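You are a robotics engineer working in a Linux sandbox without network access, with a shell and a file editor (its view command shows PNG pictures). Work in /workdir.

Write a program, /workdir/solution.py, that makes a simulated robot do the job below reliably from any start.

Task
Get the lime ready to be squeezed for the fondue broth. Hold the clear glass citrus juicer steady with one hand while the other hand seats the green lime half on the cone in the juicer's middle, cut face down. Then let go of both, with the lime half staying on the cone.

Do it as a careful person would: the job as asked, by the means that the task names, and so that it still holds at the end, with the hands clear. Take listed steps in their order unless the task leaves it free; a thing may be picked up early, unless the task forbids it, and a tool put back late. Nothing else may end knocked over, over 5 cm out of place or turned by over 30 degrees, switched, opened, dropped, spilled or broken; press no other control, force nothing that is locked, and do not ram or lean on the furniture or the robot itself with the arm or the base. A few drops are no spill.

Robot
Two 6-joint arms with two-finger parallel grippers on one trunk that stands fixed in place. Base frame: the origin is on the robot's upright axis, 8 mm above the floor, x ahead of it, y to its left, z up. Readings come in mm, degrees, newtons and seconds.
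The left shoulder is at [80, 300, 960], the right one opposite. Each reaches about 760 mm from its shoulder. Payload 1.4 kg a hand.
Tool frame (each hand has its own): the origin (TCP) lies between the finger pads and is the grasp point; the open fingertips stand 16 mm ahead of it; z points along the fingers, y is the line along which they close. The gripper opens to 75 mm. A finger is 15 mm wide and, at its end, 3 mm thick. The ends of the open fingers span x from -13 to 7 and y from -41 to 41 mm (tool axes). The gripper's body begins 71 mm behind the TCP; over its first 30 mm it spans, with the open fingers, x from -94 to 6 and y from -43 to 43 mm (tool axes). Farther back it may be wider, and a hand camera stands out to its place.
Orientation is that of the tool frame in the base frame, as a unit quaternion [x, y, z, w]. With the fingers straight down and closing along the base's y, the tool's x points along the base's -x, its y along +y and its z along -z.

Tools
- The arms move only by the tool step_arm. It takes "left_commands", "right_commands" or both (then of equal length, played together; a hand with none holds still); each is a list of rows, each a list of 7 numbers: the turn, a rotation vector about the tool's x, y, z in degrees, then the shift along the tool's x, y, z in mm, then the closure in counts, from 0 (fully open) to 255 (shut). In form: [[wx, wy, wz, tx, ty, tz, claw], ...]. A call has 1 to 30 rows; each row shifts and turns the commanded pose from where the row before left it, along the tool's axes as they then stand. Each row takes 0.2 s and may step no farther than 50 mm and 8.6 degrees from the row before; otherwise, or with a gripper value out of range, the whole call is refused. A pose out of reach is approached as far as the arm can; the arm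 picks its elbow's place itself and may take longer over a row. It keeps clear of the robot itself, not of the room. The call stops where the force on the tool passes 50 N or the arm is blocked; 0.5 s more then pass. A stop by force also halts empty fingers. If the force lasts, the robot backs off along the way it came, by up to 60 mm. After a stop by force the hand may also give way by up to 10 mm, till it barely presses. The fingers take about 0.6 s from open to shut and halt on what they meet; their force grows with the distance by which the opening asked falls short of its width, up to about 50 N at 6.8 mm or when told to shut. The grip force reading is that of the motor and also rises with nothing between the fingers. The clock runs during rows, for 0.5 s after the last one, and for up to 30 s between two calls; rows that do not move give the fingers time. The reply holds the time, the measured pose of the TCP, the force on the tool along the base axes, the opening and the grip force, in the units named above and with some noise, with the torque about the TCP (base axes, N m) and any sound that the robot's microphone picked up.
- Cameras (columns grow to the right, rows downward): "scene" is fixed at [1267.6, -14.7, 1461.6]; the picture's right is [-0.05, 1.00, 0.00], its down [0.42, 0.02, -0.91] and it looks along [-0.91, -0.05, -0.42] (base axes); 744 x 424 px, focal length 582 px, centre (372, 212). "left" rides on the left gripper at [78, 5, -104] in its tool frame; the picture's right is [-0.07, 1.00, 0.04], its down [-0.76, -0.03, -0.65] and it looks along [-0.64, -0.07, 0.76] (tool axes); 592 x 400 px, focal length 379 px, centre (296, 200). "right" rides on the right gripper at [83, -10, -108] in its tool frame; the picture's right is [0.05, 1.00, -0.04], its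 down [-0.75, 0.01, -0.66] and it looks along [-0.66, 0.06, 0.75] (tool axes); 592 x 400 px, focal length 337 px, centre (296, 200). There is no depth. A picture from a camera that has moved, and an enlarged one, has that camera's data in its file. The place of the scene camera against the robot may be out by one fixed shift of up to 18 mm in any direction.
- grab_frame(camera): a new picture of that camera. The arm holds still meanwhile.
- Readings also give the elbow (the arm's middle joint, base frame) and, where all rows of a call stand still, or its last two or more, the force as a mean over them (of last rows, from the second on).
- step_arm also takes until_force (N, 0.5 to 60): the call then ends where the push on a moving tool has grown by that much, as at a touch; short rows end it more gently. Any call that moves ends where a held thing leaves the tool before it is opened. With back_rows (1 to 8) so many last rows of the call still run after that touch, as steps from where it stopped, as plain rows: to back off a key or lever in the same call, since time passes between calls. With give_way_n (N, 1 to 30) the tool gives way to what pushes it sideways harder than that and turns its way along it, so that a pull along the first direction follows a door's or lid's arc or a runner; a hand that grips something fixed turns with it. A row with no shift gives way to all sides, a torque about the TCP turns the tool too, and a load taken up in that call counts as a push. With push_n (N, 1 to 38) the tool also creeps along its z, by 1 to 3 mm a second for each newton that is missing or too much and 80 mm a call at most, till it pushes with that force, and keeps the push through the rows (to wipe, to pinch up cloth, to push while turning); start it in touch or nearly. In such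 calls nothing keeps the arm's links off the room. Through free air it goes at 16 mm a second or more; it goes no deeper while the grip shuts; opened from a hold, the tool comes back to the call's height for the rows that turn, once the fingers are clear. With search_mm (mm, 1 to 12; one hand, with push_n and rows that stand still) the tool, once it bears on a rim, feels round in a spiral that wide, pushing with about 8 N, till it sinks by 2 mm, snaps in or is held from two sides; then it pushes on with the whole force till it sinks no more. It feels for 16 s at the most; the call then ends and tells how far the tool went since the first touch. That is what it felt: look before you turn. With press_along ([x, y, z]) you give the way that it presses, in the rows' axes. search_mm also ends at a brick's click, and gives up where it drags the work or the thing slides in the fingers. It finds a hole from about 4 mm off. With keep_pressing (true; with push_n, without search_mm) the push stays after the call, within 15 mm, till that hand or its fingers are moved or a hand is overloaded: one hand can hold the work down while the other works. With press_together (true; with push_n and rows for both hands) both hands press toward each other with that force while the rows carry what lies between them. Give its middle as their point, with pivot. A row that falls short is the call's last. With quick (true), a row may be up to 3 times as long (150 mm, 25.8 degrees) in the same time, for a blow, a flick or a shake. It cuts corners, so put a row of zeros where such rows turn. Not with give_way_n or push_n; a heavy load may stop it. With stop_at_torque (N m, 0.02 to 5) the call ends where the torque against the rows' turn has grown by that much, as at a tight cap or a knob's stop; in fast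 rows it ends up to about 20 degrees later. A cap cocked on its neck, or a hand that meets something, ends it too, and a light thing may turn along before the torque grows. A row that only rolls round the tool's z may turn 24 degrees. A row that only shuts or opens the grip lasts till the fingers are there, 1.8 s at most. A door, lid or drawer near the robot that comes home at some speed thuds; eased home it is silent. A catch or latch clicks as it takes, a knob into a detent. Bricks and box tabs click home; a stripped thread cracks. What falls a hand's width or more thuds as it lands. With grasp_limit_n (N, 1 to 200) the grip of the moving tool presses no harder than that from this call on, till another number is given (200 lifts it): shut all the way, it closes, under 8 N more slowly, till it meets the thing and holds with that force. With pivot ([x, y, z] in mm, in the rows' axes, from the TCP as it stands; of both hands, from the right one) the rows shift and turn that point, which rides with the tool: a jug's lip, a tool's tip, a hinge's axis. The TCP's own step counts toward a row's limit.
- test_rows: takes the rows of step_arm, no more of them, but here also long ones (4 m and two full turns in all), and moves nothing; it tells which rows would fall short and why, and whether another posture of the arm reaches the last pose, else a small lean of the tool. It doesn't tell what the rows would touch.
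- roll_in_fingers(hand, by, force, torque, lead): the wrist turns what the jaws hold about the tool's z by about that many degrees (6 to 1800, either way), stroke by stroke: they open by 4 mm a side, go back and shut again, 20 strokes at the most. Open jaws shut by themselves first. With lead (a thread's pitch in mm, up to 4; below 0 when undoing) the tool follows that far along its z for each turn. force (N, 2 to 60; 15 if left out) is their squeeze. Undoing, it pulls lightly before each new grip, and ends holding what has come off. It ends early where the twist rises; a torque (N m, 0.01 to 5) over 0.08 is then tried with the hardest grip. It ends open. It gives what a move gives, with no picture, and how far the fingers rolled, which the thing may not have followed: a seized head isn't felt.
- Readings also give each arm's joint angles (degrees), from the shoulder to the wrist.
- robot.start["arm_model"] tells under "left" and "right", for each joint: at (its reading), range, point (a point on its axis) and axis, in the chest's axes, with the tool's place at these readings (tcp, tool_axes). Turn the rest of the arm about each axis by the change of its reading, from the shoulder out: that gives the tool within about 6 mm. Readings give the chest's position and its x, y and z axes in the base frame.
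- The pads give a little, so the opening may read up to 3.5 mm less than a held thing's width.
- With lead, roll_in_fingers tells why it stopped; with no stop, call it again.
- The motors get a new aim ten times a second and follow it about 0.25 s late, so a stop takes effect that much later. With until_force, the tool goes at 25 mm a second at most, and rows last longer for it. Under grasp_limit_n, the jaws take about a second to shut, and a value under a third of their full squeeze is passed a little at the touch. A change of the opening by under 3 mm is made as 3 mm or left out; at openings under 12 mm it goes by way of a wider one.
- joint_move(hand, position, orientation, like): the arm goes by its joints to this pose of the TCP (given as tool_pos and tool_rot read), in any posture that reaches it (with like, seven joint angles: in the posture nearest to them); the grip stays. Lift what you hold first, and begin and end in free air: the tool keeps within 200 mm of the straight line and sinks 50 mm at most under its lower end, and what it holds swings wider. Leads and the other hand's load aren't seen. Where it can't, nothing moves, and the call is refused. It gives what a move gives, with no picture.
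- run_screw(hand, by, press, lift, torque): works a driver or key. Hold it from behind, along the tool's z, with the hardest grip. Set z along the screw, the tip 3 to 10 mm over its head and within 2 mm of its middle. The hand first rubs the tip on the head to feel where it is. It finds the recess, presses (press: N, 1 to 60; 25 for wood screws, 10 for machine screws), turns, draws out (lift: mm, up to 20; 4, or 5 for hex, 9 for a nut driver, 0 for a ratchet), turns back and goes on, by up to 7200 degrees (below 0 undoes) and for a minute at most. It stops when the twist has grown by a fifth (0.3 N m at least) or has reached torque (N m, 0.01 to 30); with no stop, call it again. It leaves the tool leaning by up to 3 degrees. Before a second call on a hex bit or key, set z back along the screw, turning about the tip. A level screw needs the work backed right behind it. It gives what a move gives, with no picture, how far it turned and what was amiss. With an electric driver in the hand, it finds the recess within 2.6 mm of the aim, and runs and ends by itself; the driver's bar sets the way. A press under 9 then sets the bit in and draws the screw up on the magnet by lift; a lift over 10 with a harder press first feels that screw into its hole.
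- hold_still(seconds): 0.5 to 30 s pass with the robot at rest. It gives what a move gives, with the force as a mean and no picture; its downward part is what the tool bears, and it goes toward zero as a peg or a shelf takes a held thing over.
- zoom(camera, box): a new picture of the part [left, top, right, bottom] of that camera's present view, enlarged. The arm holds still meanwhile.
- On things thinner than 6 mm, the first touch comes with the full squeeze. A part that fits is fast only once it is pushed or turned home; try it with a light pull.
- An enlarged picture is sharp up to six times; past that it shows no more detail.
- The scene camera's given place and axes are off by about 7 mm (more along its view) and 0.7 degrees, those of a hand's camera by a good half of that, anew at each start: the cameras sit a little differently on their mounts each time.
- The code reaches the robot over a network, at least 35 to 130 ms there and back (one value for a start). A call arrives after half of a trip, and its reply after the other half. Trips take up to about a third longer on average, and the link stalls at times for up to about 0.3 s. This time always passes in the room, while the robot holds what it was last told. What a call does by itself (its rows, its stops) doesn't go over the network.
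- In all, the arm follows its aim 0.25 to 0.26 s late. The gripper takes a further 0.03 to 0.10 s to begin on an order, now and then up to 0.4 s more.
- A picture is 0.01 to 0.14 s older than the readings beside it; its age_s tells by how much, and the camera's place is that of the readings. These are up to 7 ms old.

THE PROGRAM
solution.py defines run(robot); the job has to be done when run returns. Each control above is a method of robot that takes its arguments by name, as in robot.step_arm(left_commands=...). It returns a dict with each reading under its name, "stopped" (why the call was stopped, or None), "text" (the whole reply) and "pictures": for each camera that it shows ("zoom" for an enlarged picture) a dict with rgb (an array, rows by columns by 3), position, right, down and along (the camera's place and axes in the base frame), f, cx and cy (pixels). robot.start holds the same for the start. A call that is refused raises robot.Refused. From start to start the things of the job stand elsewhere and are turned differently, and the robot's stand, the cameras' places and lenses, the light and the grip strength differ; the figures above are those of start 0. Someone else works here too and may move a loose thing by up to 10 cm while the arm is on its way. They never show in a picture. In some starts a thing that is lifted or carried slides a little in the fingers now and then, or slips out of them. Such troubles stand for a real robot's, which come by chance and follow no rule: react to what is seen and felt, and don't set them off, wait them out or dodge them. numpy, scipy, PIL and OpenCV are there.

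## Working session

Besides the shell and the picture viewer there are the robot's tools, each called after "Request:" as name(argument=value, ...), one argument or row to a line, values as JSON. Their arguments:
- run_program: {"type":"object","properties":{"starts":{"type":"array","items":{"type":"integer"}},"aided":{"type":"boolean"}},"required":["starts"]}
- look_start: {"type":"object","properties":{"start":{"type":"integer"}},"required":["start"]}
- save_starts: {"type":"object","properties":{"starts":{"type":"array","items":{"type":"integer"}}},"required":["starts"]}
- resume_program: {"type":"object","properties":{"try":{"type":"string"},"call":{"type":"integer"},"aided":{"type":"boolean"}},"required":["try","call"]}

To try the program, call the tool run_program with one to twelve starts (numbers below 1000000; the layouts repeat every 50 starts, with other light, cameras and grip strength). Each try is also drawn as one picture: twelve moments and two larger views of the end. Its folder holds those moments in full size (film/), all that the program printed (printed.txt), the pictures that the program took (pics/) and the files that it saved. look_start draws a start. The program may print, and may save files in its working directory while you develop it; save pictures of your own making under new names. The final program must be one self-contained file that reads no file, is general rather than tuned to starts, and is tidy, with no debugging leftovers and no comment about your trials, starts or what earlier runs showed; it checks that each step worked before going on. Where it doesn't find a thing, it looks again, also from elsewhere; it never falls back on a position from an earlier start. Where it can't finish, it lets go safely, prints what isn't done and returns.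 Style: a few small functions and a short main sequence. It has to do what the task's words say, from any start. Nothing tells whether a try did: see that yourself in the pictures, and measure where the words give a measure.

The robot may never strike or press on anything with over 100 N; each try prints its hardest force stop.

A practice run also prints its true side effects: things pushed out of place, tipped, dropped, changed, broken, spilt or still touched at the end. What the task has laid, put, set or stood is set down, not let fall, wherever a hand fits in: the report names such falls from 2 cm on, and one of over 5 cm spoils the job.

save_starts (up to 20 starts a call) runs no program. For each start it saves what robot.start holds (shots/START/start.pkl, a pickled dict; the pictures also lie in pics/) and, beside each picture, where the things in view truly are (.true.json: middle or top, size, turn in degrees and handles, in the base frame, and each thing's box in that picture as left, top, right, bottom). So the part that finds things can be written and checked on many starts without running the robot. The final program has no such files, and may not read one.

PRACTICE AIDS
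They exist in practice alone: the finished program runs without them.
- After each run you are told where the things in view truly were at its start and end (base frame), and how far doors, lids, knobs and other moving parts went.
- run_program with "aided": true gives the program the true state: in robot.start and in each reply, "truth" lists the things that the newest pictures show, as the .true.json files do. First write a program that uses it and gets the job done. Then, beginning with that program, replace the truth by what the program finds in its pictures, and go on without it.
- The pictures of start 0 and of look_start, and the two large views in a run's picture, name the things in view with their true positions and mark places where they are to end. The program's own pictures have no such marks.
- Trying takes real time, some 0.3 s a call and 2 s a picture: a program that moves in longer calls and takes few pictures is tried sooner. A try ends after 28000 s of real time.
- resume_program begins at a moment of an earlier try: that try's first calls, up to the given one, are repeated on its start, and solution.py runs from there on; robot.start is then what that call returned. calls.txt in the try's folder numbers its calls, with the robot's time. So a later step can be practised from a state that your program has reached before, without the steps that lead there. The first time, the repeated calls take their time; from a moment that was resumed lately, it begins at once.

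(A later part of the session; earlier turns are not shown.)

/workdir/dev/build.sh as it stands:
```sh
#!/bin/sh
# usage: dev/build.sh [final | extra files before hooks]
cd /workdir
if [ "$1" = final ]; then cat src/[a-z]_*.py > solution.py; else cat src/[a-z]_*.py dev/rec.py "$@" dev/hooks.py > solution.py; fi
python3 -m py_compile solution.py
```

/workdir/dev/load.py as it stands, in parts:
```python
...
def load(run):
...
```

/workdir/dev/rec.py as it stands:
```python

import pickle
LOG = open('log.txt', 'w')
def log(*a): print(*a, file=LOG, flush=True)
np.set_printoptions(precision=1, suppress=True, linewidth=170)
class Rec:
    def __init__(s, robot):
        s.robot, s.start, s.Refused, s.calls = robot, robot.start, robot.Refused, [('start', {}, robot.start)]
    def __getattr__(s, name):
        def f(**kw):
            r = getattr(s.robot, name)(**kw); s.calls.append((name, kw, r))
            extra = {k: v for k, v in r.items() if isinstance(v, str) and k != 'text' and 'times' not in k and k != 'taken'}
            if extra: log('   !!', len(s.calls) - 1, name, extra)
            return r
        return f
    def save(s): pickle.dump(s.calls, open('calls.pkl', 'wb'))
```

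View /tmp/m.png

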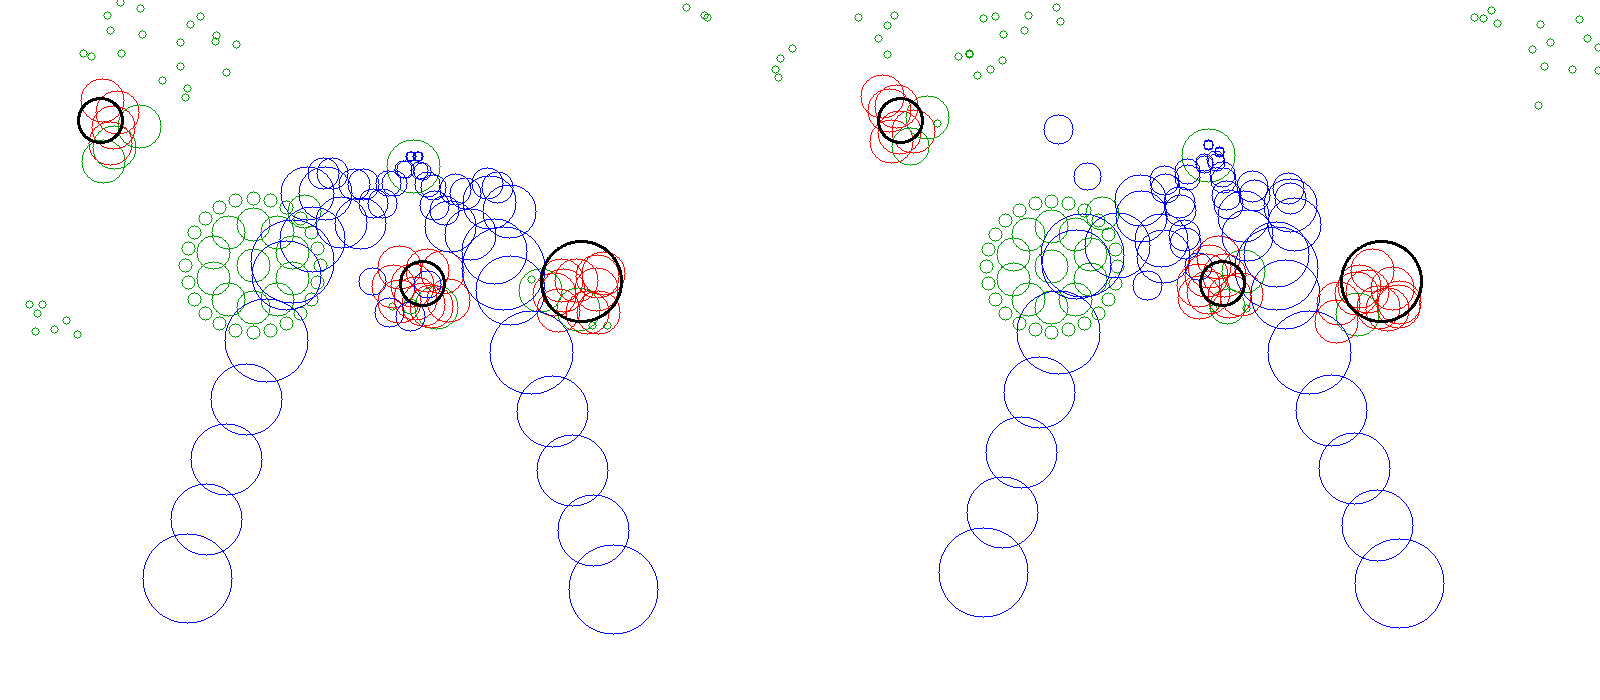

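```bash
cd /workdir && dev/build.sh final && cmp solution.py old/solution_046_9of10.py && echo same
```

```text
same
```

Request:
run_program(
  starts=[45,46,47,48,49],
)

```text
start 45: the program ran to its end; ended at 252 s after 145 calls; force stops 0; side effects: none; picture: runs/048_start45/film.png
truly, at the start (base frame, mm): glass citrus juicer middle [539.0, 210.0, 965.0], turned 137.0 degrees; lime half middle [603.0, -162.0, 956.0], turned 49.0 degrees; juicer cone top [546.0, 218.0, 968.0], turned -84.0 degrees; wooden spoon middle [622.0, -368.0, 947.0], turned -6.0 degrees; chilli sauce bottle middle [573.0, 28.0, 1031.0], turned -58.0 degrees; store cupboard door middle [489.0, -447.0, 529.0], turned to 0.0 degrees (shut 0.0, open 108.0); top utensil unit drawer middle [700.0, 118.0, 811.0], slid to 0.0 (shut 0.0, open 499.0); lid middle [573.0, 28.0, 1117.0], turned -58.0 degrees
truly, at the end (base frame, mm): glass citrus juicer middle [543.0, 214.0, 965.0], turned 138.0 degrees; lime half middle [549.0, 222.0, 985.0], turned 98.0 degrees; juicer cone top [549.0, 222.0, 968.0], turned -83.0 degrees; lid middle [573.0, 28.0, 1117.0], turned -58.0 degrees; wooden spoon middle [622.0, -368.0, 947.0], turned -6.0 degrees; chilli sauce bottle middle [573.0, 28.0, 1031.0], turned -58.0 degrees
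truly, parts that move: store cupboard door turns from 0 (shut) to 108 (open) degrees: 0 at the start, 0 to 0 on the way, 0 at the end; top utensil unit drawer slides from 0 (shut) to 499 (open) mm: 0 at the start, 0 to 0 on the way, 0 at the end; four zone key slides from 0 (shut) to 2 (open) mm: -0 at the start, -0 to -0 on the way, -0 at the end; three zone key slides from 0 (shut) to 2 (open) mm: -0 at the start, -0 to -0 on the way, -0 at the end; two zone key slides from 0 (shut) to 2 (open) mm: -0 at the start, -0 to -0 on the way, -0 at the end; spring onion leaf turns from -70 (shut) to 70 (open) degrees: 0 at the start, 0 to 0 on the way, 0 at the end; second utensil unit drawer slides from 0 (shut) to 499 (open) mm: 0 at the start, 0 to 0 on the way, 0 at the end; spring onion leaf turns from -70 (shut) to 70 (open) degrees: 0 at the start, 0 to 0 on the way, 0 at the end
The lime half sits on the cone.

start 46: the program ran to its end; ended at 237 s after 147 calls; force stops 0; side effects: none; picture: runs/048_start46/film.png
truly, at the start (base frame, mm): glass citrus juicer middle [479.0, 28.0, 870.0], turned 176.0 degrees; lime half middle [444.0, -261.0, 862.0], turned 108.0 degrees; juicer cone top [479.0, 37.0, 873.0], turned -45.0 degrees; four zone key middle [464.0, 313.0, 851.0], slid to -0.0 (shut 0.0, open 1.0); three zone key middle [467.0, 355.0, 851.0], slid to -0.0 (shut 0.0, open 1.0); two zone key middle [471.0, 397.0, 851.0], slid to -0.0 (shut 0.0, open 1.0); one zone key middle [474.0, 439.0, 851.0], slid to -0.0 (shut 0.0, open 1.0); wooden spoon middle [478.0, -455.0, 854.0], turned -11.0 degrees; plus key middle [480.0, 503.0, 851.0], slid to -0.0 (shut 0.0, open 1.0); top utensil unit drawer middle [583.0, -31.0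, 734.0], slid to 0.0 (shut 0.0, open 443.0); top pan unit pan drawer middle [633.0, 575.0, 732.0], slid to 0.0 (shut 0.0, open 443.0); spring onion middle [725.0, 33.0, 875.0], turned -95.0 degrees; kitchen scale middle [701.0, -592.0, 855.0], turned -95.0 degrees; second utensil unit drawer middle [583.0, -31.0, 600.0], slid to 0.0 (shut 0.0, open 443.0)
truly, at the end (base frame, mm): glass citrus juicer middle [482.0, 29.0, 870.0], turned 176.0 degrees; lime half middle [482.0, 38.0, 888.0], turned 147.0 degrees; juicer cone top [482.0, 38.0, 873.0], turned -45.0 degrees; four zone key middle [464.0, 313.0, 851.0], slid to -0.0 (shut 0.0, open 1.0); three zone key middle [467.0, 355.0, 851.0], slid to -0.0 (shut 0.0, open 1.0); two zone key middle [471.0, 397.0, 851.0], slid to -0.0 (shut 0.0, open 1.0); wooden spoon middle [478.0, -455.0, 854.0], turned -11.0 degrees; one zone key middle [474.0, 439.0, 851.0], slid to -0.0 (shut 0.0, open 1.0)
truly, parts that move: four zone key slides from 0 (shut) to 1 (open) mm: -0 at the start, -0 to -0 on the way, -0 at the end; three zone key slides from 0 (shut) to 1 (open) mm: -0 at the start, -0 to -0 on the way, -0 at the end; two zone key slides from 0 (shut) to 1 (open) mm: -0 at the start, -0 to -0 on the way, -0 at the end; one zone key slides from 0 (shut) to 1 (open) mm: -0 at the start, -0 to -0 on the way, -0 at the end; plus key slides from 0 (shut) to 1 (open) mm: -0 at the start, -0 to -0 on the way, -0 at the end; top utensil unit drawer slides from 0 (shut) to 443 (open) mm: 0 at the start, 0 to 0 on the way, 0 at the end; top pan unit pan drawer slides from 0 (shut) to 443 (open) mm: 0 at the start, 0 to 0 on the way, 0 at the end; second utensil unit drawer slides from 0 (shut) to 443 (open) mm: 0 at the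 start, 0 to 0 on the way, 0 at the end
The lime half sits on the cone.

start 47: the program ran to its end; ended at 237 s after 143 calls; force stops 0; side effects: none; picture: runs/048_start47/film.png
truly, at the start (base frame, mm): glass citrus juicer middle [466.0, 170.0, 883.0], turned 3.0 degrees; lime half middle [467.0, -205.0, 874.0], turned -88.0 degrees; juicer cone top [466.0, 160.0, 885.0], turned 142.0 degrees; four zone key middle [418.0, 390.0, 863.0], slid to -0.0 (shut 0.0, open 1.0); three zone key middle [417.0, 433.0, 863.0], slid to -0.0 (shut 0.0, open 1.0); wooden spoon middle [521.0, -387.0, 866.0], turned -4.0 degrees; two zone key middle [415.0, 476.0, 863.0], slid to -0.0 (shut 0.0, open 1.0); paprika jar middle [594.0, -303.0, 906.0], turned 39.0 degrees; lid middle [594.0, -303.0, 949.0], turned 39.0 degrees; one zone key middle [414.0, 518.0, 863.0], slid to -0.0 (shut 0.0, open 1.0); lemongrass stalk middle [656.0, -199.0, 863.0], turned -10.0 degrees; spring onion middle [661.0, 98.0, 888.0], turned -78.0 degrees; teaspoon middle [704.0, 196.0, 886.0], turned 2.0 degrees; top utensil unit drawer middle [578.0, 55.0, 743.0], slid to 0.0 (shut 0.0, open 452.0); second utensil unit drawer middle [578.0, 55.0, 607.0], slid to 0.0 (shut 0.0, open 452.0); kitchen scale middle [762.0, -499.0, 867.0], turned -88.0 degrees
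truly, at the end (base frame, mm): glass citrus juicer middle [467.0, 171.0, 883.0], turned 2.0 degrees; lime half middle [466.0, 162.0, 900.0], turned -39.0 degrees; juicer cone top [467.0, 162.0, 885.0], turned 141.0 degrees; lid middle [594.0, -303.0, 949.0], turned 39.0 degrees; four zone key middle [418.0, 390.0, 863.0], slid to -0.0 (shut 0.0, open 1.0); three zone key middle [417.0, 433.0, 863.0], slid to -0.0 (shut 0.0, open 1.0); paprika jar middle [594.0, -303.0, 906.0], turned 39.0 degrees; two zone key middle [415.0, 476.0, 863.0], slid to -0.0 (shut 0.0, open 1.0); wooden spoon middle [521.0, -387.0, 866.0], turned -4.0 degrees; one zone key middle [414.0, 518.0, 863.0], slid to -0.0 (shut 0.0, open 1.0)
truly, parts that move: four zone key slides from 0 (shut) to 1 (open) mm: -0 at the start, -0 to -0 on the way, -0 at the end; three zone key slides from 0 (shut) to 1 (open) mm: -0 at the start, -0 to -0 on the way, -0 at the end; two zone key slides from 0 (shut) to 1 (open) mm: -0 at the start, -0 to -0 on the way, -0 at the end; one zone key slides from 0 (shut) to 1 (open) mm: -0 at the start, -0 to -0 on the way, -0 at the end; top utensil unit drawer slides from 0 (shut) to 452 (open) mm: 0 at the start, 0 to 0 on the way, 0 at the end; second utensil unit drawer slides from 0 (shut) to 452 (open) mm: 0 at the start, 0 to 0 on the way, 0 at the end; store cupboard door turns from 0 (shut) to 108 (open) degrees: 0 at the start, 0 to 0 on the way, 0 at the end; spring onion leaf turns from -70 (shut) to 70 (open) degrees: 0 at the start, 0 to 0 on the way, 0 at the end
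The lime half sits on the cone.

start 48: the program ran to its end; ended at 235 s after 145 calls; force stops 0; side effects: none; picture: runs/048_start48/film.png
truly, at the start (base frame, mm): glass citrus juicer middle [553.0, -91.0, 864.0], turned -163.0 degrees; lime half middle [415.0, -64.0, 855.0], turned 80.0 degrees; juicer cone top [550.0, -82.0, 866.0], turned -24.0 degrees; four zone key middle [406.0, 347.0, 845.0], slid to -0.0 (shut 0.0, open 1.0); three zone key middle [405.0, 389.0, 845.0], slid to -0.0 (shut 0.0, open 1.0); two zone key middle [404.0, 431.0, 845.0], slid to -0.0 (shut 0.0, open 1.0); wooden spoon middle [502.0, -417.0, 847.0], turned -5.0 degrees; one zone key middle [404.0, 474.0, 845.0], slid to -0.0 (shut 0.0, open 1.0); curry jar middle [538.0, 122.0, 887.0], turned -89.0 degrees; lemongrass stalk middle [623.0, -273.0, 844.0], turned -14.0 degrees; lid middle [538.0, 122.0, 929.0], turned -89.0 degrees; lemongrass stalk middle [634.0, -212.0, 844.0], turned -20.0 degrees; small garnish bowl middle [678.0, -358.0, 857.0], turned -89.0 degrees; fondue pot middle [525.0, -627.0, 889.0], turned -69.0 degrees; second utensil unit drawer middle [561.0, 17.0, 593.0], slid to 0.0 (shut 0.0, open 444.0)
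truly, at the end (base frame, mm): glass citrus juicer middle [557.0, -88.0, 864.0], turned -166.0 degrees; lime half middle [555.0, -80.0, 881.0], turned 77.0 degrees; juicer cone top [555.0, -79.0, 866.0], turned -27.0 degrees; four zone key middle [406.0, 347.0, 845.0], slid to -0.0 (shut 0.0, open 1.0); lid middle [538.0, 122.0, 929.0], turned -89.0 degrees; wooden spoon middle [502.0, -417.0, 847.0], turned -5.0 degrees; curry jar middle [538.0, 122.0, 887.0], turned -89.0 degrees
truly, parts that move: four zone key slides from 0 (shut) to 1 (open) mm: -0 at the start, -0 to -0 on the way, -0 at the end; three zone key slides from 0 (shut) to 1 (open) mm: -0 at the start, -0 to -0 on the way, -0 at the end; two zone key slides from 0 (shut) to 1 (open) mm: -0 at the start, -0 to -0 on the way, -0 at the end; one zone key slides from 0 (shut) to 1 (open) mm: -0 at the start, -0 to -0 on the way, -0 at the end; second utensil unit drawer slides from 0 (shut) to 444 (open) mm: 0 at the start, 0 to 0 on the way, 0 at the end; spring onion leaf turns from -70 (shut) to 70 (open) degrees: 0 at the start, 0 to 0 on the way, 0 at the end; spring onion leaf turns from -70 (shut) to 70 (open) degrees: 0 at the start, 0 to 0 on the way, 0 at the end; spring onion leaf turns from -70 (shut) to 70 (open) degrees: -0.1 at the start, -0.1 to -0.1 on the way, -0.1 at the end
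The lime half sits on the cone.

start 49: the program ran to its end; ended at 416 s after 231 calls; force stops 0; side effects: none; picture: runs/048_start49/film.png
truly, at the start (base frame, mm): glass citrus juicer middle [372.0, 13.0, 856.0], turned 118.0 degrees; lime half middle [362.0, -245.0, 848.0], turned 154.0 degrees; juicer cone top [380.0, 17.0, 859.0], turned -103.0 degrees; four zone key middle [396.0, 300.0, 837.0], slid to -0.0 (shut 0.0, open 1.0); three zone key middle [399.0, 341.0, 837.0], slid to -0.0 (shut 0.0, open 1.0); two zone key middle [402.0, 382.0, 837.0], slid to -0.0 (shut 0.0, open 1.0); lid middle [533.0, 232.0, 1038.0], turned 0.0 degrees; one zone key middle [405.0, 424.0, 837.0], slid to -0.0 (shut 0.0, open 1.0); washing-up liquid bottle middle [533.0, 232.0, 940.0], turned 0.0 degrees; plus key middle [409.0, 487.0, 837.0], slid to -0.0 (shut 0.0, open 1.0); lid middle [540.0, -127.0, 991.0], turned -90.0 degrees; lid middle [434.0, -348.0, 920.0], turned -35.0 degrees; turmeric jar middle [434.0, -348.0, 879.0], turned -35.0 degrees; chilli sauce bottle middle [540.0, -127.0, 915.0], turned -90.0 degrees; lemongrass stalk middle [558.0, -281.0, 838.0], turned -21.0 degrees; top utensil unit drawer middle [517.0, -39.0, 721.0], slid to 0.0 (shut 0.0, open 438.0)
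truly, at the end (base frame, mm): glass citrus juicer middle [372.0, 12.0, 856.0], turned 119.0 degrees; lime half middle [380.0, 16.0, 873.0], turned 151.0 degrees; juicer cone top [380.0, 17.0, 859.0], turned -102.0 degrees; lid middle [533.0, 232.0, 1038.0], turned 0.0 degrees; lid middle [434.0, -348.0, 920.0], turned -35.0 degrees; lid middle [540.0, -127.0, 991.0], turned -90.0 degrees; washing-up liquid bottle middle [533.0, 232.0, 940.0], turned 0.0 degrees; turmeric jar middle [434.0, -348.0, 879.0], turned -35.0 degrees; chilli sauce bottle middle [540.0, -127.0, 915.0], turned -90.0 degrees; wooden spoon middle [420.0, -460.0, 840.0], turned -10.0 degrees
truly, parts that move: four zone key slides from 0 (shut) to 1 (open) mm: -0 at the start, -0 to -0 on the way, -0 at the end; three zone key slides from 0 (shut) to 1 (open) mm: -0 at the start, -0 to -0 on the way, -0 at the end; two zone key slides from 0 (shut) to 1 (open) mm: -0 at the start, -0 to -0 on the way, -0 at the end; one zone key slides from 0 (shut) to 1 (open) mm: -0 at the start, -0 to -0 on the way, -0 at the end; plus key slides from 0 (shut) to 1 (open) mm: -0 at the start, -0 to -0 on the way, -0 at the end; top utensil unit drawer slides from 0 (shut) to 438 (open) mm: 0 at the start, 0 to 0 on the way, 0 at the end; spring onion leaf turns from -70 (shut) to 70 (open) degrees: 0 at the start, 0 to 0 on the way, 0 at the end; spring onion leaf turns from -70 (shut) to 70 (open) degrees: 0 at the start, 0 to 0 on the way, 0 at the end
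The lime half sits on the cone.
```

View /workdir/runs/048_start49/film.png

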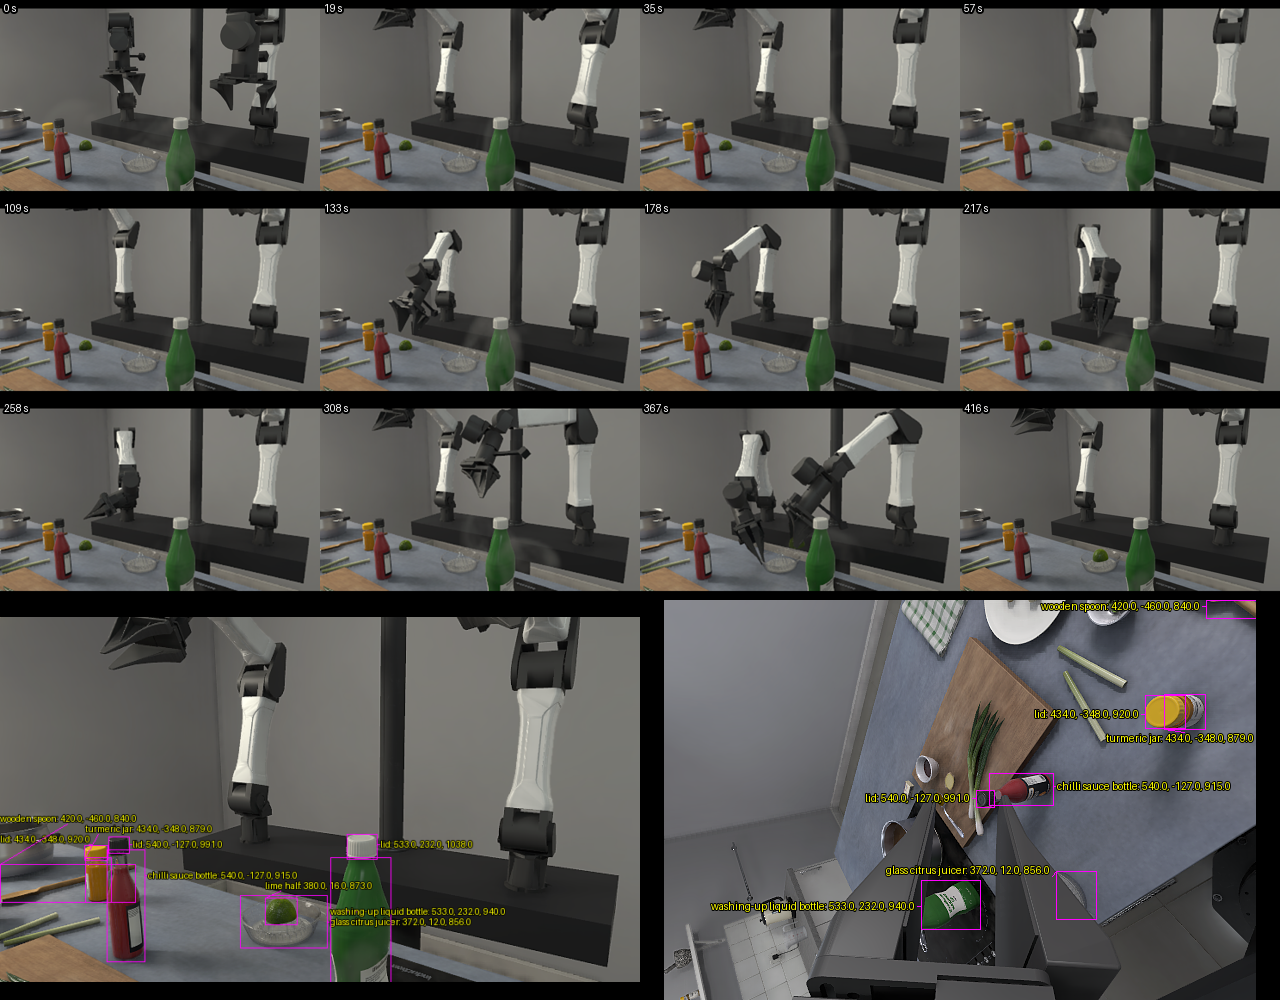

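```bash
cd /workdir; for d in runs/045_* runs/046_* runs/048_*; do echo $d $(ls $d/pics | grep png | tail -9); done; cat dev/mont.py
```

```text
runs/045_start35 165_right.png 175_right.png 176_zoom.png 186_right.png 187_zoom.png 205_right.png 208_right.png 211_right.png 214_right.png
runs/045_start36 114_right.png 123_right.png 124_zoom.png 134_right.png 135_zoom.png 150_right.png 154_right.png 157_right.png 161_right.png
runs/045_start37 115_right.png 124_right.png 125_zoom.png 135_right.png 136_zoom.png 157_right.png 160_right.png 163_right.png 167_right.png
runs/045_start38 114_left.png 127_left.png 128_zoom.png 142_left.png 143_zoom.png 166_left.png 169_left.png 173_left.png 176_left.png
runs/045_start39 252_right.png 262_right.png 263_zoom.png 272_right.png 273_zoom.png 288_right.png 292_right.png 295_right.png 298_right.png
runs/046_start40 116_right.png 128_right.png 129_zoom.png 145_right.png 146_zoom.png 165_right.png 168_right.png 171_right.png 175_right.png
runs/046_start41 114_right.png 123_right.png 124_zoom.png 134_right.png 135_zoom.png 155_right.png 158_right.png 162_right.png 165_right.png
runs/046_start42 061_right.png 064_right.png 067_right.png 071_right.png 074_right.png 078_right.png 081_right.png 084_right.png 088_right.png
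runs/046_start43 114_right.png 124_right.png 125_zoom.png 140_right.png 141_zoom.png 157_right.png 161_right.png 164_right.png 168_right.png
runs/046_start44 179_left.png 191_left.png 192_zoom.png 201_left.png 202_zoom.png 217_left.png 220_left.png 224_left.png 227_left.png
runs/048_start45 115_right.png 126_right.png 127_zoom.png 138_right.png 139_zoom.png 154_right.png 158_right.png 161_right.png 165_right.png
runs/048_start46 115_right.png 125_right.png 126_zoom.png 139_right.png 140_zoom.png 156_right.png 159_right.png 163_right.png 166_right.png
runs/048_start47 115_right.png 125_right.png 126_zoom.png 136_right.png 137_zoom.png 153_right.png 156_right.png 160_right.png 163_right.png
runs/048_start48 115_left.png 125_left.png 126_zoom.png 136_left.png 137_zoom.png 154_left.png 158_left.png 161_left.png 164_left.png
runs/048_start49 215_left.png 224_left.png 225_zoom.png 235_left.png 236_zoom.png 251_left.png 254_left.png 257_left.png 260_left.png
import sys,numpy as np
from PIL import Image,ImageDraw
def mont(files,out,cols=2,w=744,label=True):
    ims=[]
    for f in files:
        im=(Image.open(f) if isinstance(f,str) else Image.fromarray(f)).convert('RGB'); im=im.resize((w,int(im.height*w/im.width)),Image.LANCZOS)
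        if label and isinstance(f,str): ImageDraw.Draw(im).text((3,3),'/'.join(f.split('/')[-3:]),fill=(255,255,0))
        ims.append(im)
    h=max(i.height for i in ims); rows=-(-len(ims)//cols)
    M=Image.new('RGB',(w*cols,h*rows))
    for k,i in enumerate(ims): M.paste(i,(k%cols*w,k//cols*h))
    M.save(out)
if __name__=='__main__':
    mont(sys.argv[4:],sys.argv[1],int(sys.argv[2]),int(sys.argv[3]))
```

```bash
cd /workdir && python3 dev/mont.py /tmp/h.png 4 480 $(for d in runs/045_* runs/046_* runs/048_*; do ls $d/pics/*zoom.png 2>/dev/null| tail -1; done); ls runs/048_start49/pics/*.png | awk -F/ '{print $4}' | tr '\n' ' '; python3 dev/mont.py /tmp/m.png 6 320 $(ls runs/048_start49/pics/*.png | tail -n +30 | head -30); sed -n 92,175p runs/048_start49/calls.txt | awk '{printf "%s:%s:%s ", $1,$2,substr($4,1,4)}'
```

```text
000_left.png 000_right.png 000_scene.png 009_left.png 012_left.png 016_left.png 019_left.png 022_left.png 026_left.png 029_left.png 032_left.png 036_left.png 039_left.png 042_left.png 046_left.png 050_right.png 053_right.png 056_right.png 060_right.png 063_right.png 066_right.png 070_right.png 073_right.png 076_right.png 080_right.png 083_right.png 086_right.png 090_left.png 093_left.png 099_right.png 102_right.png 106_right.png 109_right.png 113_right.png 124_right.png 127_right.png 131_right.png 134_right.png 138_right.png 143_left.png 146_left.png 151_right.png 155_right.png 158_right.png 161_right.png 165_right.png 175_right.png 179_right.png 182_right.png 185_right.png 189_right.png 194_right.png 197_right.png 202_left.png 205_left.png 208_left.png 212_left.png 215_left.png 224_left.png 225_zoom.png 235_left.png 236_zoom.png 251_left.png 254_left.png 257_left.png 260_left.png 92:125.0:grab 93:128.7:step 94:129.5:step 95:129.5:grab 96:133.4:step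 97:134.1:step 98:134.2:grab 99:136.8:step 100:138.0:step 101:139.4:step 102:146.7:step 103:148.3:step 104:150.4:step 105:158.3:step 106:159.0:step 107:159.1:grab 108:162.5:step 109:163.2:step 110:163.5:grab 111:167.1:step 112:167.9:step 113:167.9:grab 114:174.0:step 115:174.7:step 116:174.8:grab 117:178.3:step 118:179.1:step 119:179.1:grab 120:184.1:step 121:192.4:step 122:193.2:step 123:193.2:grab 124:198.2:step 125:198.9:step 126:199.0:grab 127:205.9:step 128:210.8:step 129:211.7:step 130:211.7:grab 131:216.5:step 132:217.3:step 133:217.3:grab 134:222.0:step 135:222.8:step 136:222.8:grab 137:227.0:step 138:227.8:step 139:227.8:grab 140:231.5:step 141:232.3:step 142:232.3:grab 143:235.0:step 144:236.2:step 145:237.6:step 146:244.9:step 147:246.5:step 148:248.7:step 149:253.6:step 150:254.4:step 151:254.5:grab 152:257.5:step 153:258.3:step 154:258.3:grab 155:263.1:step 156:263.8:step 157:263.9:grab 158:269.1:step 159:269.8:step 160:269.9:grab 161:274.5:step 162:275.3:step 163:275.3:grab 164:281.4:step 165:291.7:step 166:292.4:step 167:292.5:grab 168:296.5:step 169:297.3:step 170:297.4:grab 171:303.6:step 172:307.7:step 173:308.6:step 174:308.6:grab 175:312.3:step 
```

View /tmp/h.png

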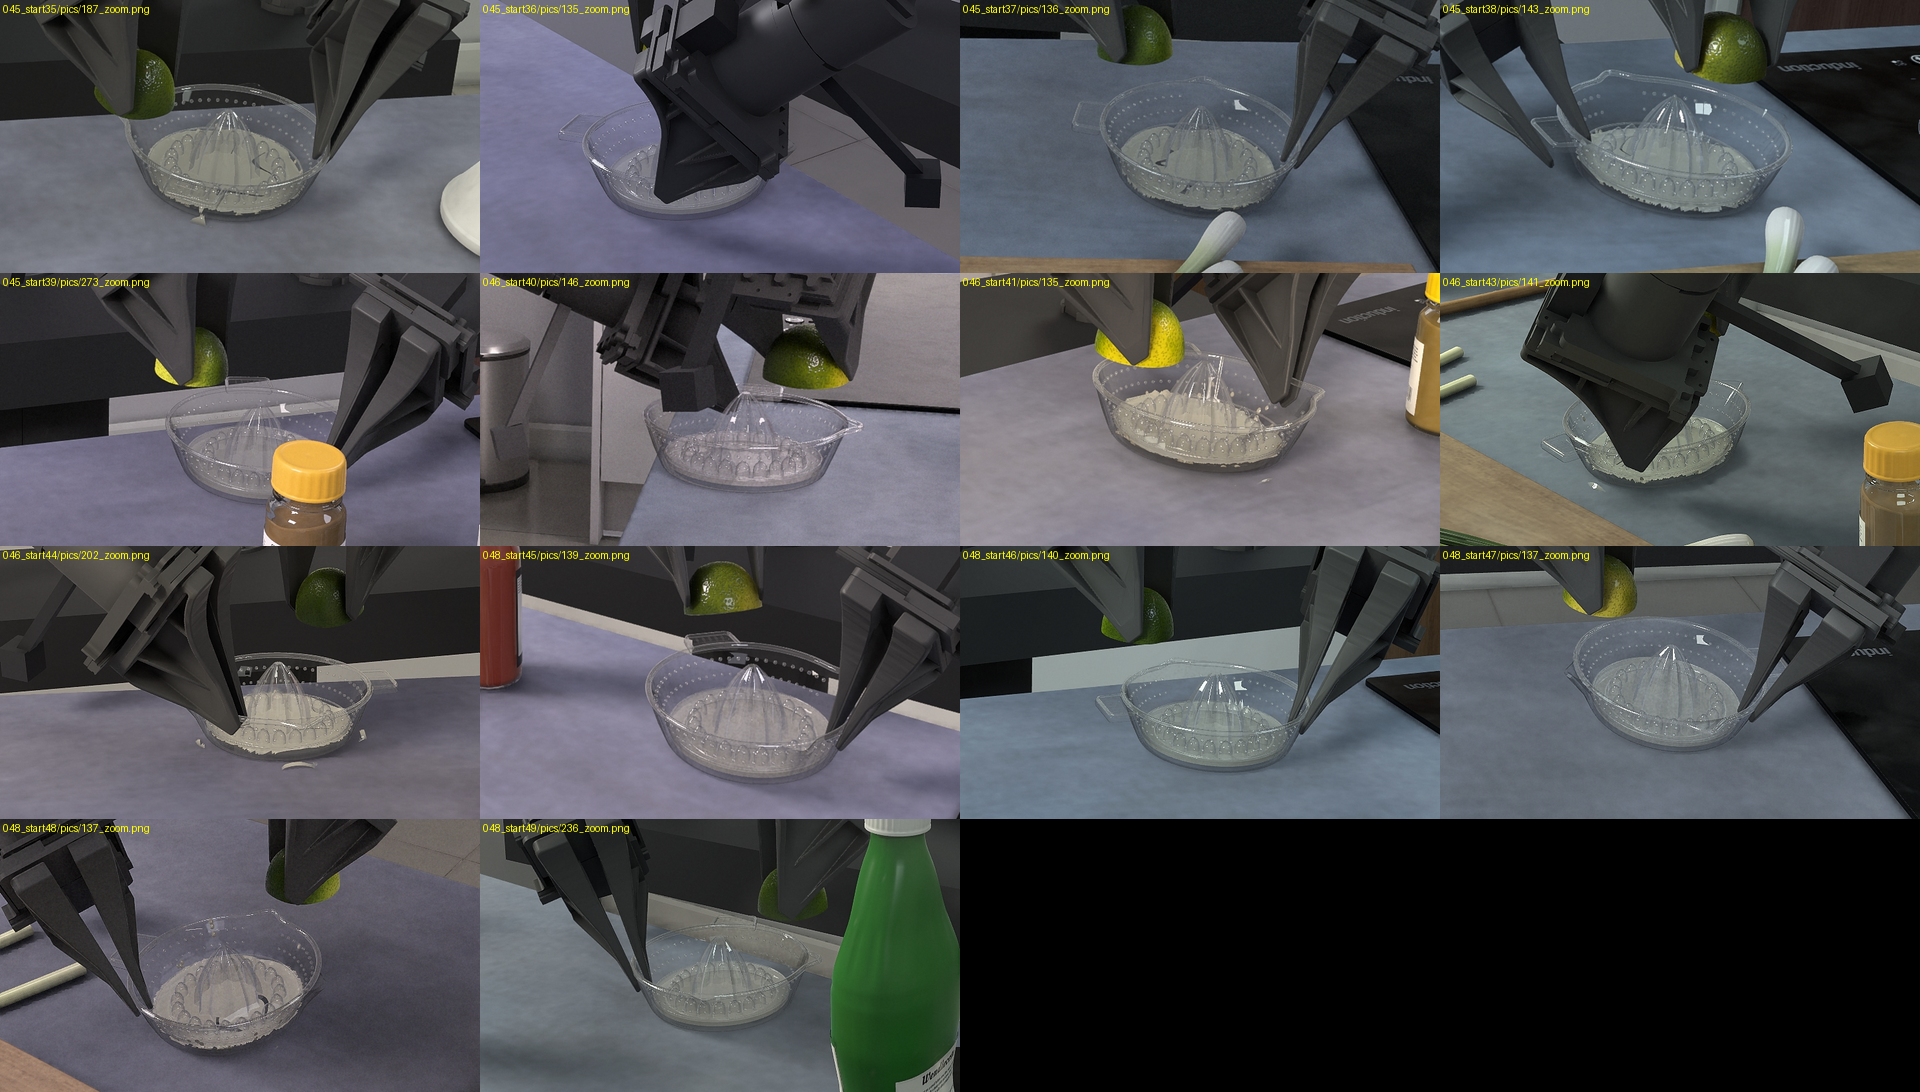

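View /tmp/m.png

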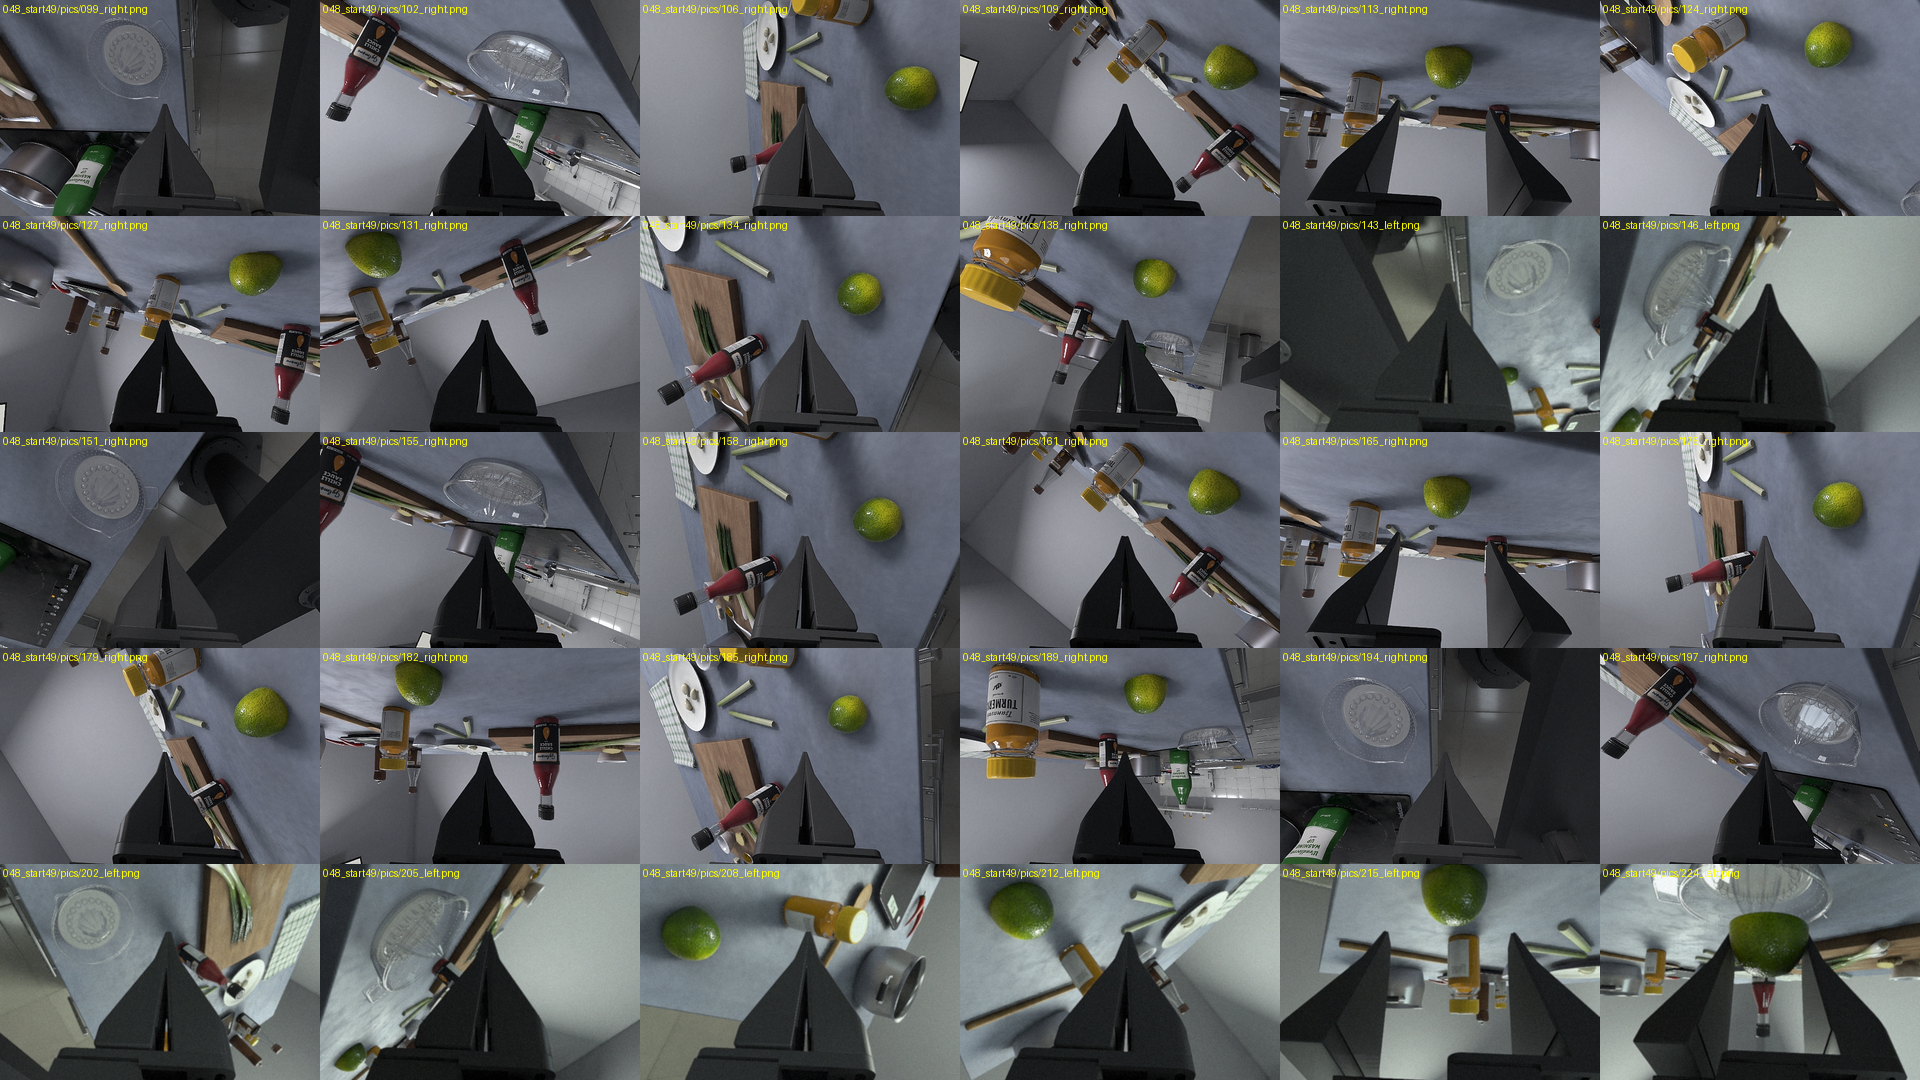

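```bash
cd /workdir && dev/build.sh
```

```text
(no output)
```

Request:
run_program(
  starts=[49,99],
  aided=true,
)

```text
start 49: the program ran to its end; ended at 331 s after 203 calls; force stops 0; side effects: none; picture: runs/049_start49/film.png
truly, at the start (base frame, mm): glass citrus juicer middle [372.0, 13.0, 856.0], turned 118.0 degrees; lime half middle [362.0, -245.0, 848.0], turned 154.0 degrees; juicer cone top [380.0, 17.0, 859.0], turned -103.0 degrees; four zone key middle [396.0, 300.0, 837.0], slid to -0.0 (shut 0.0, open 1.0); three zone key middle [399.0, 341.0, 837.0], slid to -0.0 (shut 0.0, open 1.0); two zone key middle [402.0, 382.0, 837.0], slid to -0.0 (shut 0.0, open 1.0); lid middle [533.0, 232.0, 1038.0], turned 0.0 degrees; one zone key middle [405.0, 424.0, 837.0], slid to -0.0 (shut 0.0, open 1.0); washing-up liquid bottle middle [533.0, 232.0, 940.0], turned 0.0 degrees; plus key middle [409.0, 487.0, 837.0], slid to -0.0 (shut 0.0, open 1.0); lid middle [540.0, -127.0, 991.0], turned -90.0 degrees; lid middle [434.0, -348.0, 920.0], turned -35.0 degrees; turmeric jar middle [434.0, -348.0, 879.0], turned -35.0 degrees; chilli sauce bottle middle [540.0, -127.0, 915.0], turned -90.0 degrees; lemongrass stalk middle [558.0, -281.0, 838.0], turned -21.0 degrees; top utensil unit drawer middle [517.0, -39.0, 721.0], slid to 0.0 (shut 0.0, open 438.0)
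truly, at the end (base frame, mm): glass citrus juicer middle [375.0, 12.0, 856.0], turned 120.0 degrees; lime half middle [383.0, 17.0, 873.0], turned -132.0 degrees; juicer cone top [383.0, 17.0, 859.0], turned -101.0 degrees; lid middle [533.0, 232.0, 1038.0], turned 0.0 degrees; lid middle [434.0, -348.0, 920.0], turned -35.0 degrees; washing-up liquid bottle middle [533.0, 232.0, 940.0], turned 0.0 degrees; lid middle [540.0, -127.0, 991.0], turned -90.0 degrees; turmeric jar middle [434.0, -348.0, 879.0], turned -35.0 degrees; wooden spoon middle [420.0, -460.0, 840.0], turned -10.0 degrees; chilli sauce bottle middle [540.0, -127.0, 915.0], turned -90.0 degrees
truly, parts that move: four zone key slides from 0 (shut) to 1 (open) mm: -0 at the start, -0 to -0 on the way, -0 at the end; three zone key slides from 0 (shut) to 1 (open) mm: -0 at the start, -0 to -0 on the way, -0 at the end; two zone key slides from 0 (shut) to 1 (open) mm: -0 at the start, -0 to -0 on the way, -0 at the end; one zone key slides from 0 (shut) to 1 (open) mm: -0 at the start, -0 to -0 on the way, -0 at the end; plus key slides from 0 (shut) to 1 (open) mm: -0 at the start, -0 to -0 on the way, -0 at the end; top utensil unit drawer slides from 0 (shut) to 438 (open) mm: 0 at the start, 0 to 0 on the way, 0 at the end; spring onion leaf turns from -70 (shut) to 70 (open) degrees: 0 at the start, 0 to 0 on the way, 0 at the end; spring onion leaf turns from -70 (shut) to 70 (open) degrees: 0 at the start, 0 to 0 on the way, 0 at the end
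The lime half sits on the cone.

start 99: the program ran to its end; ended at 231 s after 147 calls; force stops 0; side effects: none; picture: runs/049_start99/film.png
truly, at the start (base frame, mm): glass citrus juicer middle [372.0, 13.0, 856.0], turned 118.0 degrees; lime half middle [362.0, -245.0, 848.0], turned 154.0 degrees; juicer cone top [380.0, 17.0, 859.0], turned -103.0 degrees; four zone key middle [396.0, 300.0, 837.0], slid to -0.0 (shut 0.0, open 1.0); three zone key middle [399.0, 341.0, 837.0], slid to -0.0 (shut 0.0, open 1.0); two zone key middle [402.0, 382.0, 837.0], slid to -0.0 (shut 0.0, open 1.0); lid middle [533.0, 232.0, 1038.0], turned 0.0 degrees; one zone key middle [405.0, 424.0, 837.0], slid to -0.0 (shut 0.0, open 1.0); lid middle [434.0, -348.0, 920.0], turned -35.0 degrees; washing-up liquid bottle middle [533.0, 232.0, 940.0], turned 0.0 degrees; turmeric jar middle [434.0, -348.0, 879.0], turned -35.0 degrees; lid middle [540.0, -127.0, 991.0], turned -90.0 degrees; plus key middle [409.0, 487.0, 837.0], slid to -0.0 (shut 0.0, open 1.0); chilli sauce bottle middle [540.0, -127.0, 915.0], turned -90.0 degrees; minus key middle [412.0, 528.0, 837.0], slid to -0.0 (shut 0.0, open 1.0); power key middle [415.0, 570.0, 837.0], slid to -0.0 (shut 0.0, open 1.0)
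truly, at the end (base frame, mm): glass citrus juicer middle [373.0, 13.0, 856.0], turned 118.0 degrees; lime half middle [381.0, 18.0, 873.0], turned -166.0 degrees; juicer cone top [380.0, 18.0, 859.0], turned -103.0 degrees; lid middle [533.0, 232.0, 1038.0], turned 0.0 degrees; lid middle [434.0, -348.0, 920.0], turned -35.0 degrees; washing-up liquid bottle middle [533.0, 232.0, 940.0], turned 0.0 degrees; lid middle [540.0, -127.0, 991.0], turned -90.0 degrees; turmeric jar middle [434.0, -348.0, 879.0], turned -35.0 degrees; three zone key middle [399.0, 341.0, 837.0], slid to -0.0 (shut 0.0, open 1.0); two zone key middle [402.0, 382.0, 837.0], slid to -0.0 (shut 0.0, open 1.0); one zone key middle [405.0, 424.0, 837.0], slid to -0.0 (shut 0.0, open 1.0); wooden spoon middle [420.0, -460.0, 840.0], turned -10.0 degrees; chilli sauce bottle middle [540.0, -127.0, 915.0], turned -90.0 degrees
truly, parts that move: four zone key slides from 0 (shut) to 1 (open) mm: -0 at the start, -0 to -0 on the way, -0 at the end; three zone key slides from 0 (shut) to 1 (open) mm: -0 at the start, -0 to -0 on the way, -0 at the end; two zone key slides from 0 (shut) to 1 (open) mm: -0 at the start, -0 to -0 on the way, -0 at the end; one zone key slides from 0 (shut) to 1 (open) mm: -0 at the start, -0 to -0 on the way, -0 at the end; plus key slides from 0 (shut) to 1 (open) mm: -0 at the start, -0 to -0 on the way, -0 at the end; minus key slides from 0 (shut) to 1 (open) mm: -0 at the start, -0 to -0 on the way, -0 at the end; power key slides from 0 (shut) to 1 (open) mm: -0 at the start, -0 to -0 on the way, -0 at the end; top utensil unit drawer slides from 0 (shut) to 438 (open) mm: 0 at the start, 0 to 0 on the way, 0 at the end
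The lime half sits on the cone.
```

```bash
cd /workdir && dev/build.sh final && cmp solution.py old/solution_046_9of10.py && echo restored; python3 dev/sum.py 049; awk '$1>=85 && $1<=112' runs/049_start49/log.txt | cut -c1-190; python3 - <<'E'
import pickle
C=pickle.load(open('runs/049_start49/calls.pkl','rb'))
for n in range(97,110):
    name,kw,r=C[n]
    print(n,name,r.get('t'),r.get('stopped'),r.get('right_grip_width'),r.get('right_grip_force'),r.get('right_tool_pos'),r.get('heard'))
E
```

```text
restored
== 049_start49 L1@98 None; L2@104 None; lean 0/0; 
  SHUT@159 r c0.25 t46 s0 w42.9 tcp-L -4,0,12 at 53,-263,0; H1(.34) -7,1,1; H1(.30) 8,13,-3; 
  HOLD@172 l True o70 t54 s-20 up1 w4.6 wait -27,-46,62 Jt0; H2(.31) -3,1,-3; over -2,2,52 t2; over -1,3,38 t2; OPEN@182 r c0.06 t48 s0 1,2,28 Jt0; OPEN@185 w4.4 F15.9 Jt0
== 049_start99 F6@76 None; J12(.69) 1,6,-14; 
  SHUT@102 r c0.00 t42 s0 w42.5 tcp-L -5,0,14 at -18,-265,0; H1(.30) -10,3,-2; H1(.45) -12,6,-3; 
  HOLD@116 l True o70 t44 s-20 up-2 w5.0 wait -23,-46,74 Jt0; H2(.32) -4,-1,-3; over -1,-3,54 t1; over -1,-2,38 t1; OPEN@126 r c0.10 t46 s0 1,0,26 Jt0; OPEN@129 w5.0 F3.0 Jt0
89 locate Juicer 2 reach 40.0 0.49 [376.6  15.8 832.7  85.8] err [-3.4 -1.2 -0.3 -0.2]
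89 sight handle err -1
95 locate Lime 2 reach 40.0 0.93 [ 359.7 -247.3  830.1   87.5] err [-2.3 -2.3 -3.4  1.9]
95 pick_pose right cost 0.01 tilt 42 slope -0 q4 -1 q5 1
98 locate Lime 1 reach 12 None
104 locate Lime 2 reach 40.0 None
97 step_arm 128.9 None 74.8 0.0 [342.9, -253.0, 891.5] None
98 grab_frame None None None None None None
99 step_arm 132.8 None 0.0 37.6 [377.5, -249.1, 946.3] None
100 step_arm 133.6 None 0.0 37.6 [377.5, -249.1, 946.3] None
101 grab_frame None None None None None None
102 step_arm 137.1 None 0.0 38.1 [321.3, -307.5, 920.1] None
103 step_arm 137.8 None 0.0 38.2 [321.3, -308.0, 920.6] None
104 grab_frame None None None None None None
105 step_arm 144.3 None 0.0 37.4 [344.5, -204.4, 1303.9] None
106 step_arm 145.1 None 0.0 38.1 [344.5, -204.4, 1303.9] None
107 grab_frame None None None None None None
108 step_arm 147.3 None 0.0 38.2 [310.7, -106.3, 1329.3] None
109 step_arm 148.1 None 0.0 37.2 [310.7, -106.3, 1329.3] None
```

```bash
cd /workdir && cmp solution.py runs/048_start49/solution.py && echo "identical to the tested file"; grep -n "^import\|^from\|#" solution.py; grep -n -i "truth\|pickle\|open(\|debug\|log(" solution.py; grep -n "print(" solution.py; mkdir -p /tmp/chk && cp solution.py /tmp/chk && cd /tmp/chk && python3 -c "import solution; print(solution.run)"
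```

```text
identical to the tested file
8:import copy
10:import cv2
11:import numpy as np
12:from scipy import optimize, spatial
13:from scipy.spatial.transform import Rotation
23:COUNTER_HEIGHT = 965  # at the nominal size; the things are larger or smaller in step with it
25:AWKWARD, RISKY, IMPOSSIBLE = 1.5, 40, 500  # costs of a pose
34:# Geometry
103:# Seeing
311:# The arms
443:# Surveying the counter
722:# Choosing poses
882:# The steps
161:        down, right = np.gradient(blurred(np.log(view.grey + 20.0), 0.8))
1070:        print("The lime half sits on the cone.")
1072:        print("Not done: the lime half isn't seated on the cone:", trouble)
<function run at 0x7fc54e5e80e0>
```

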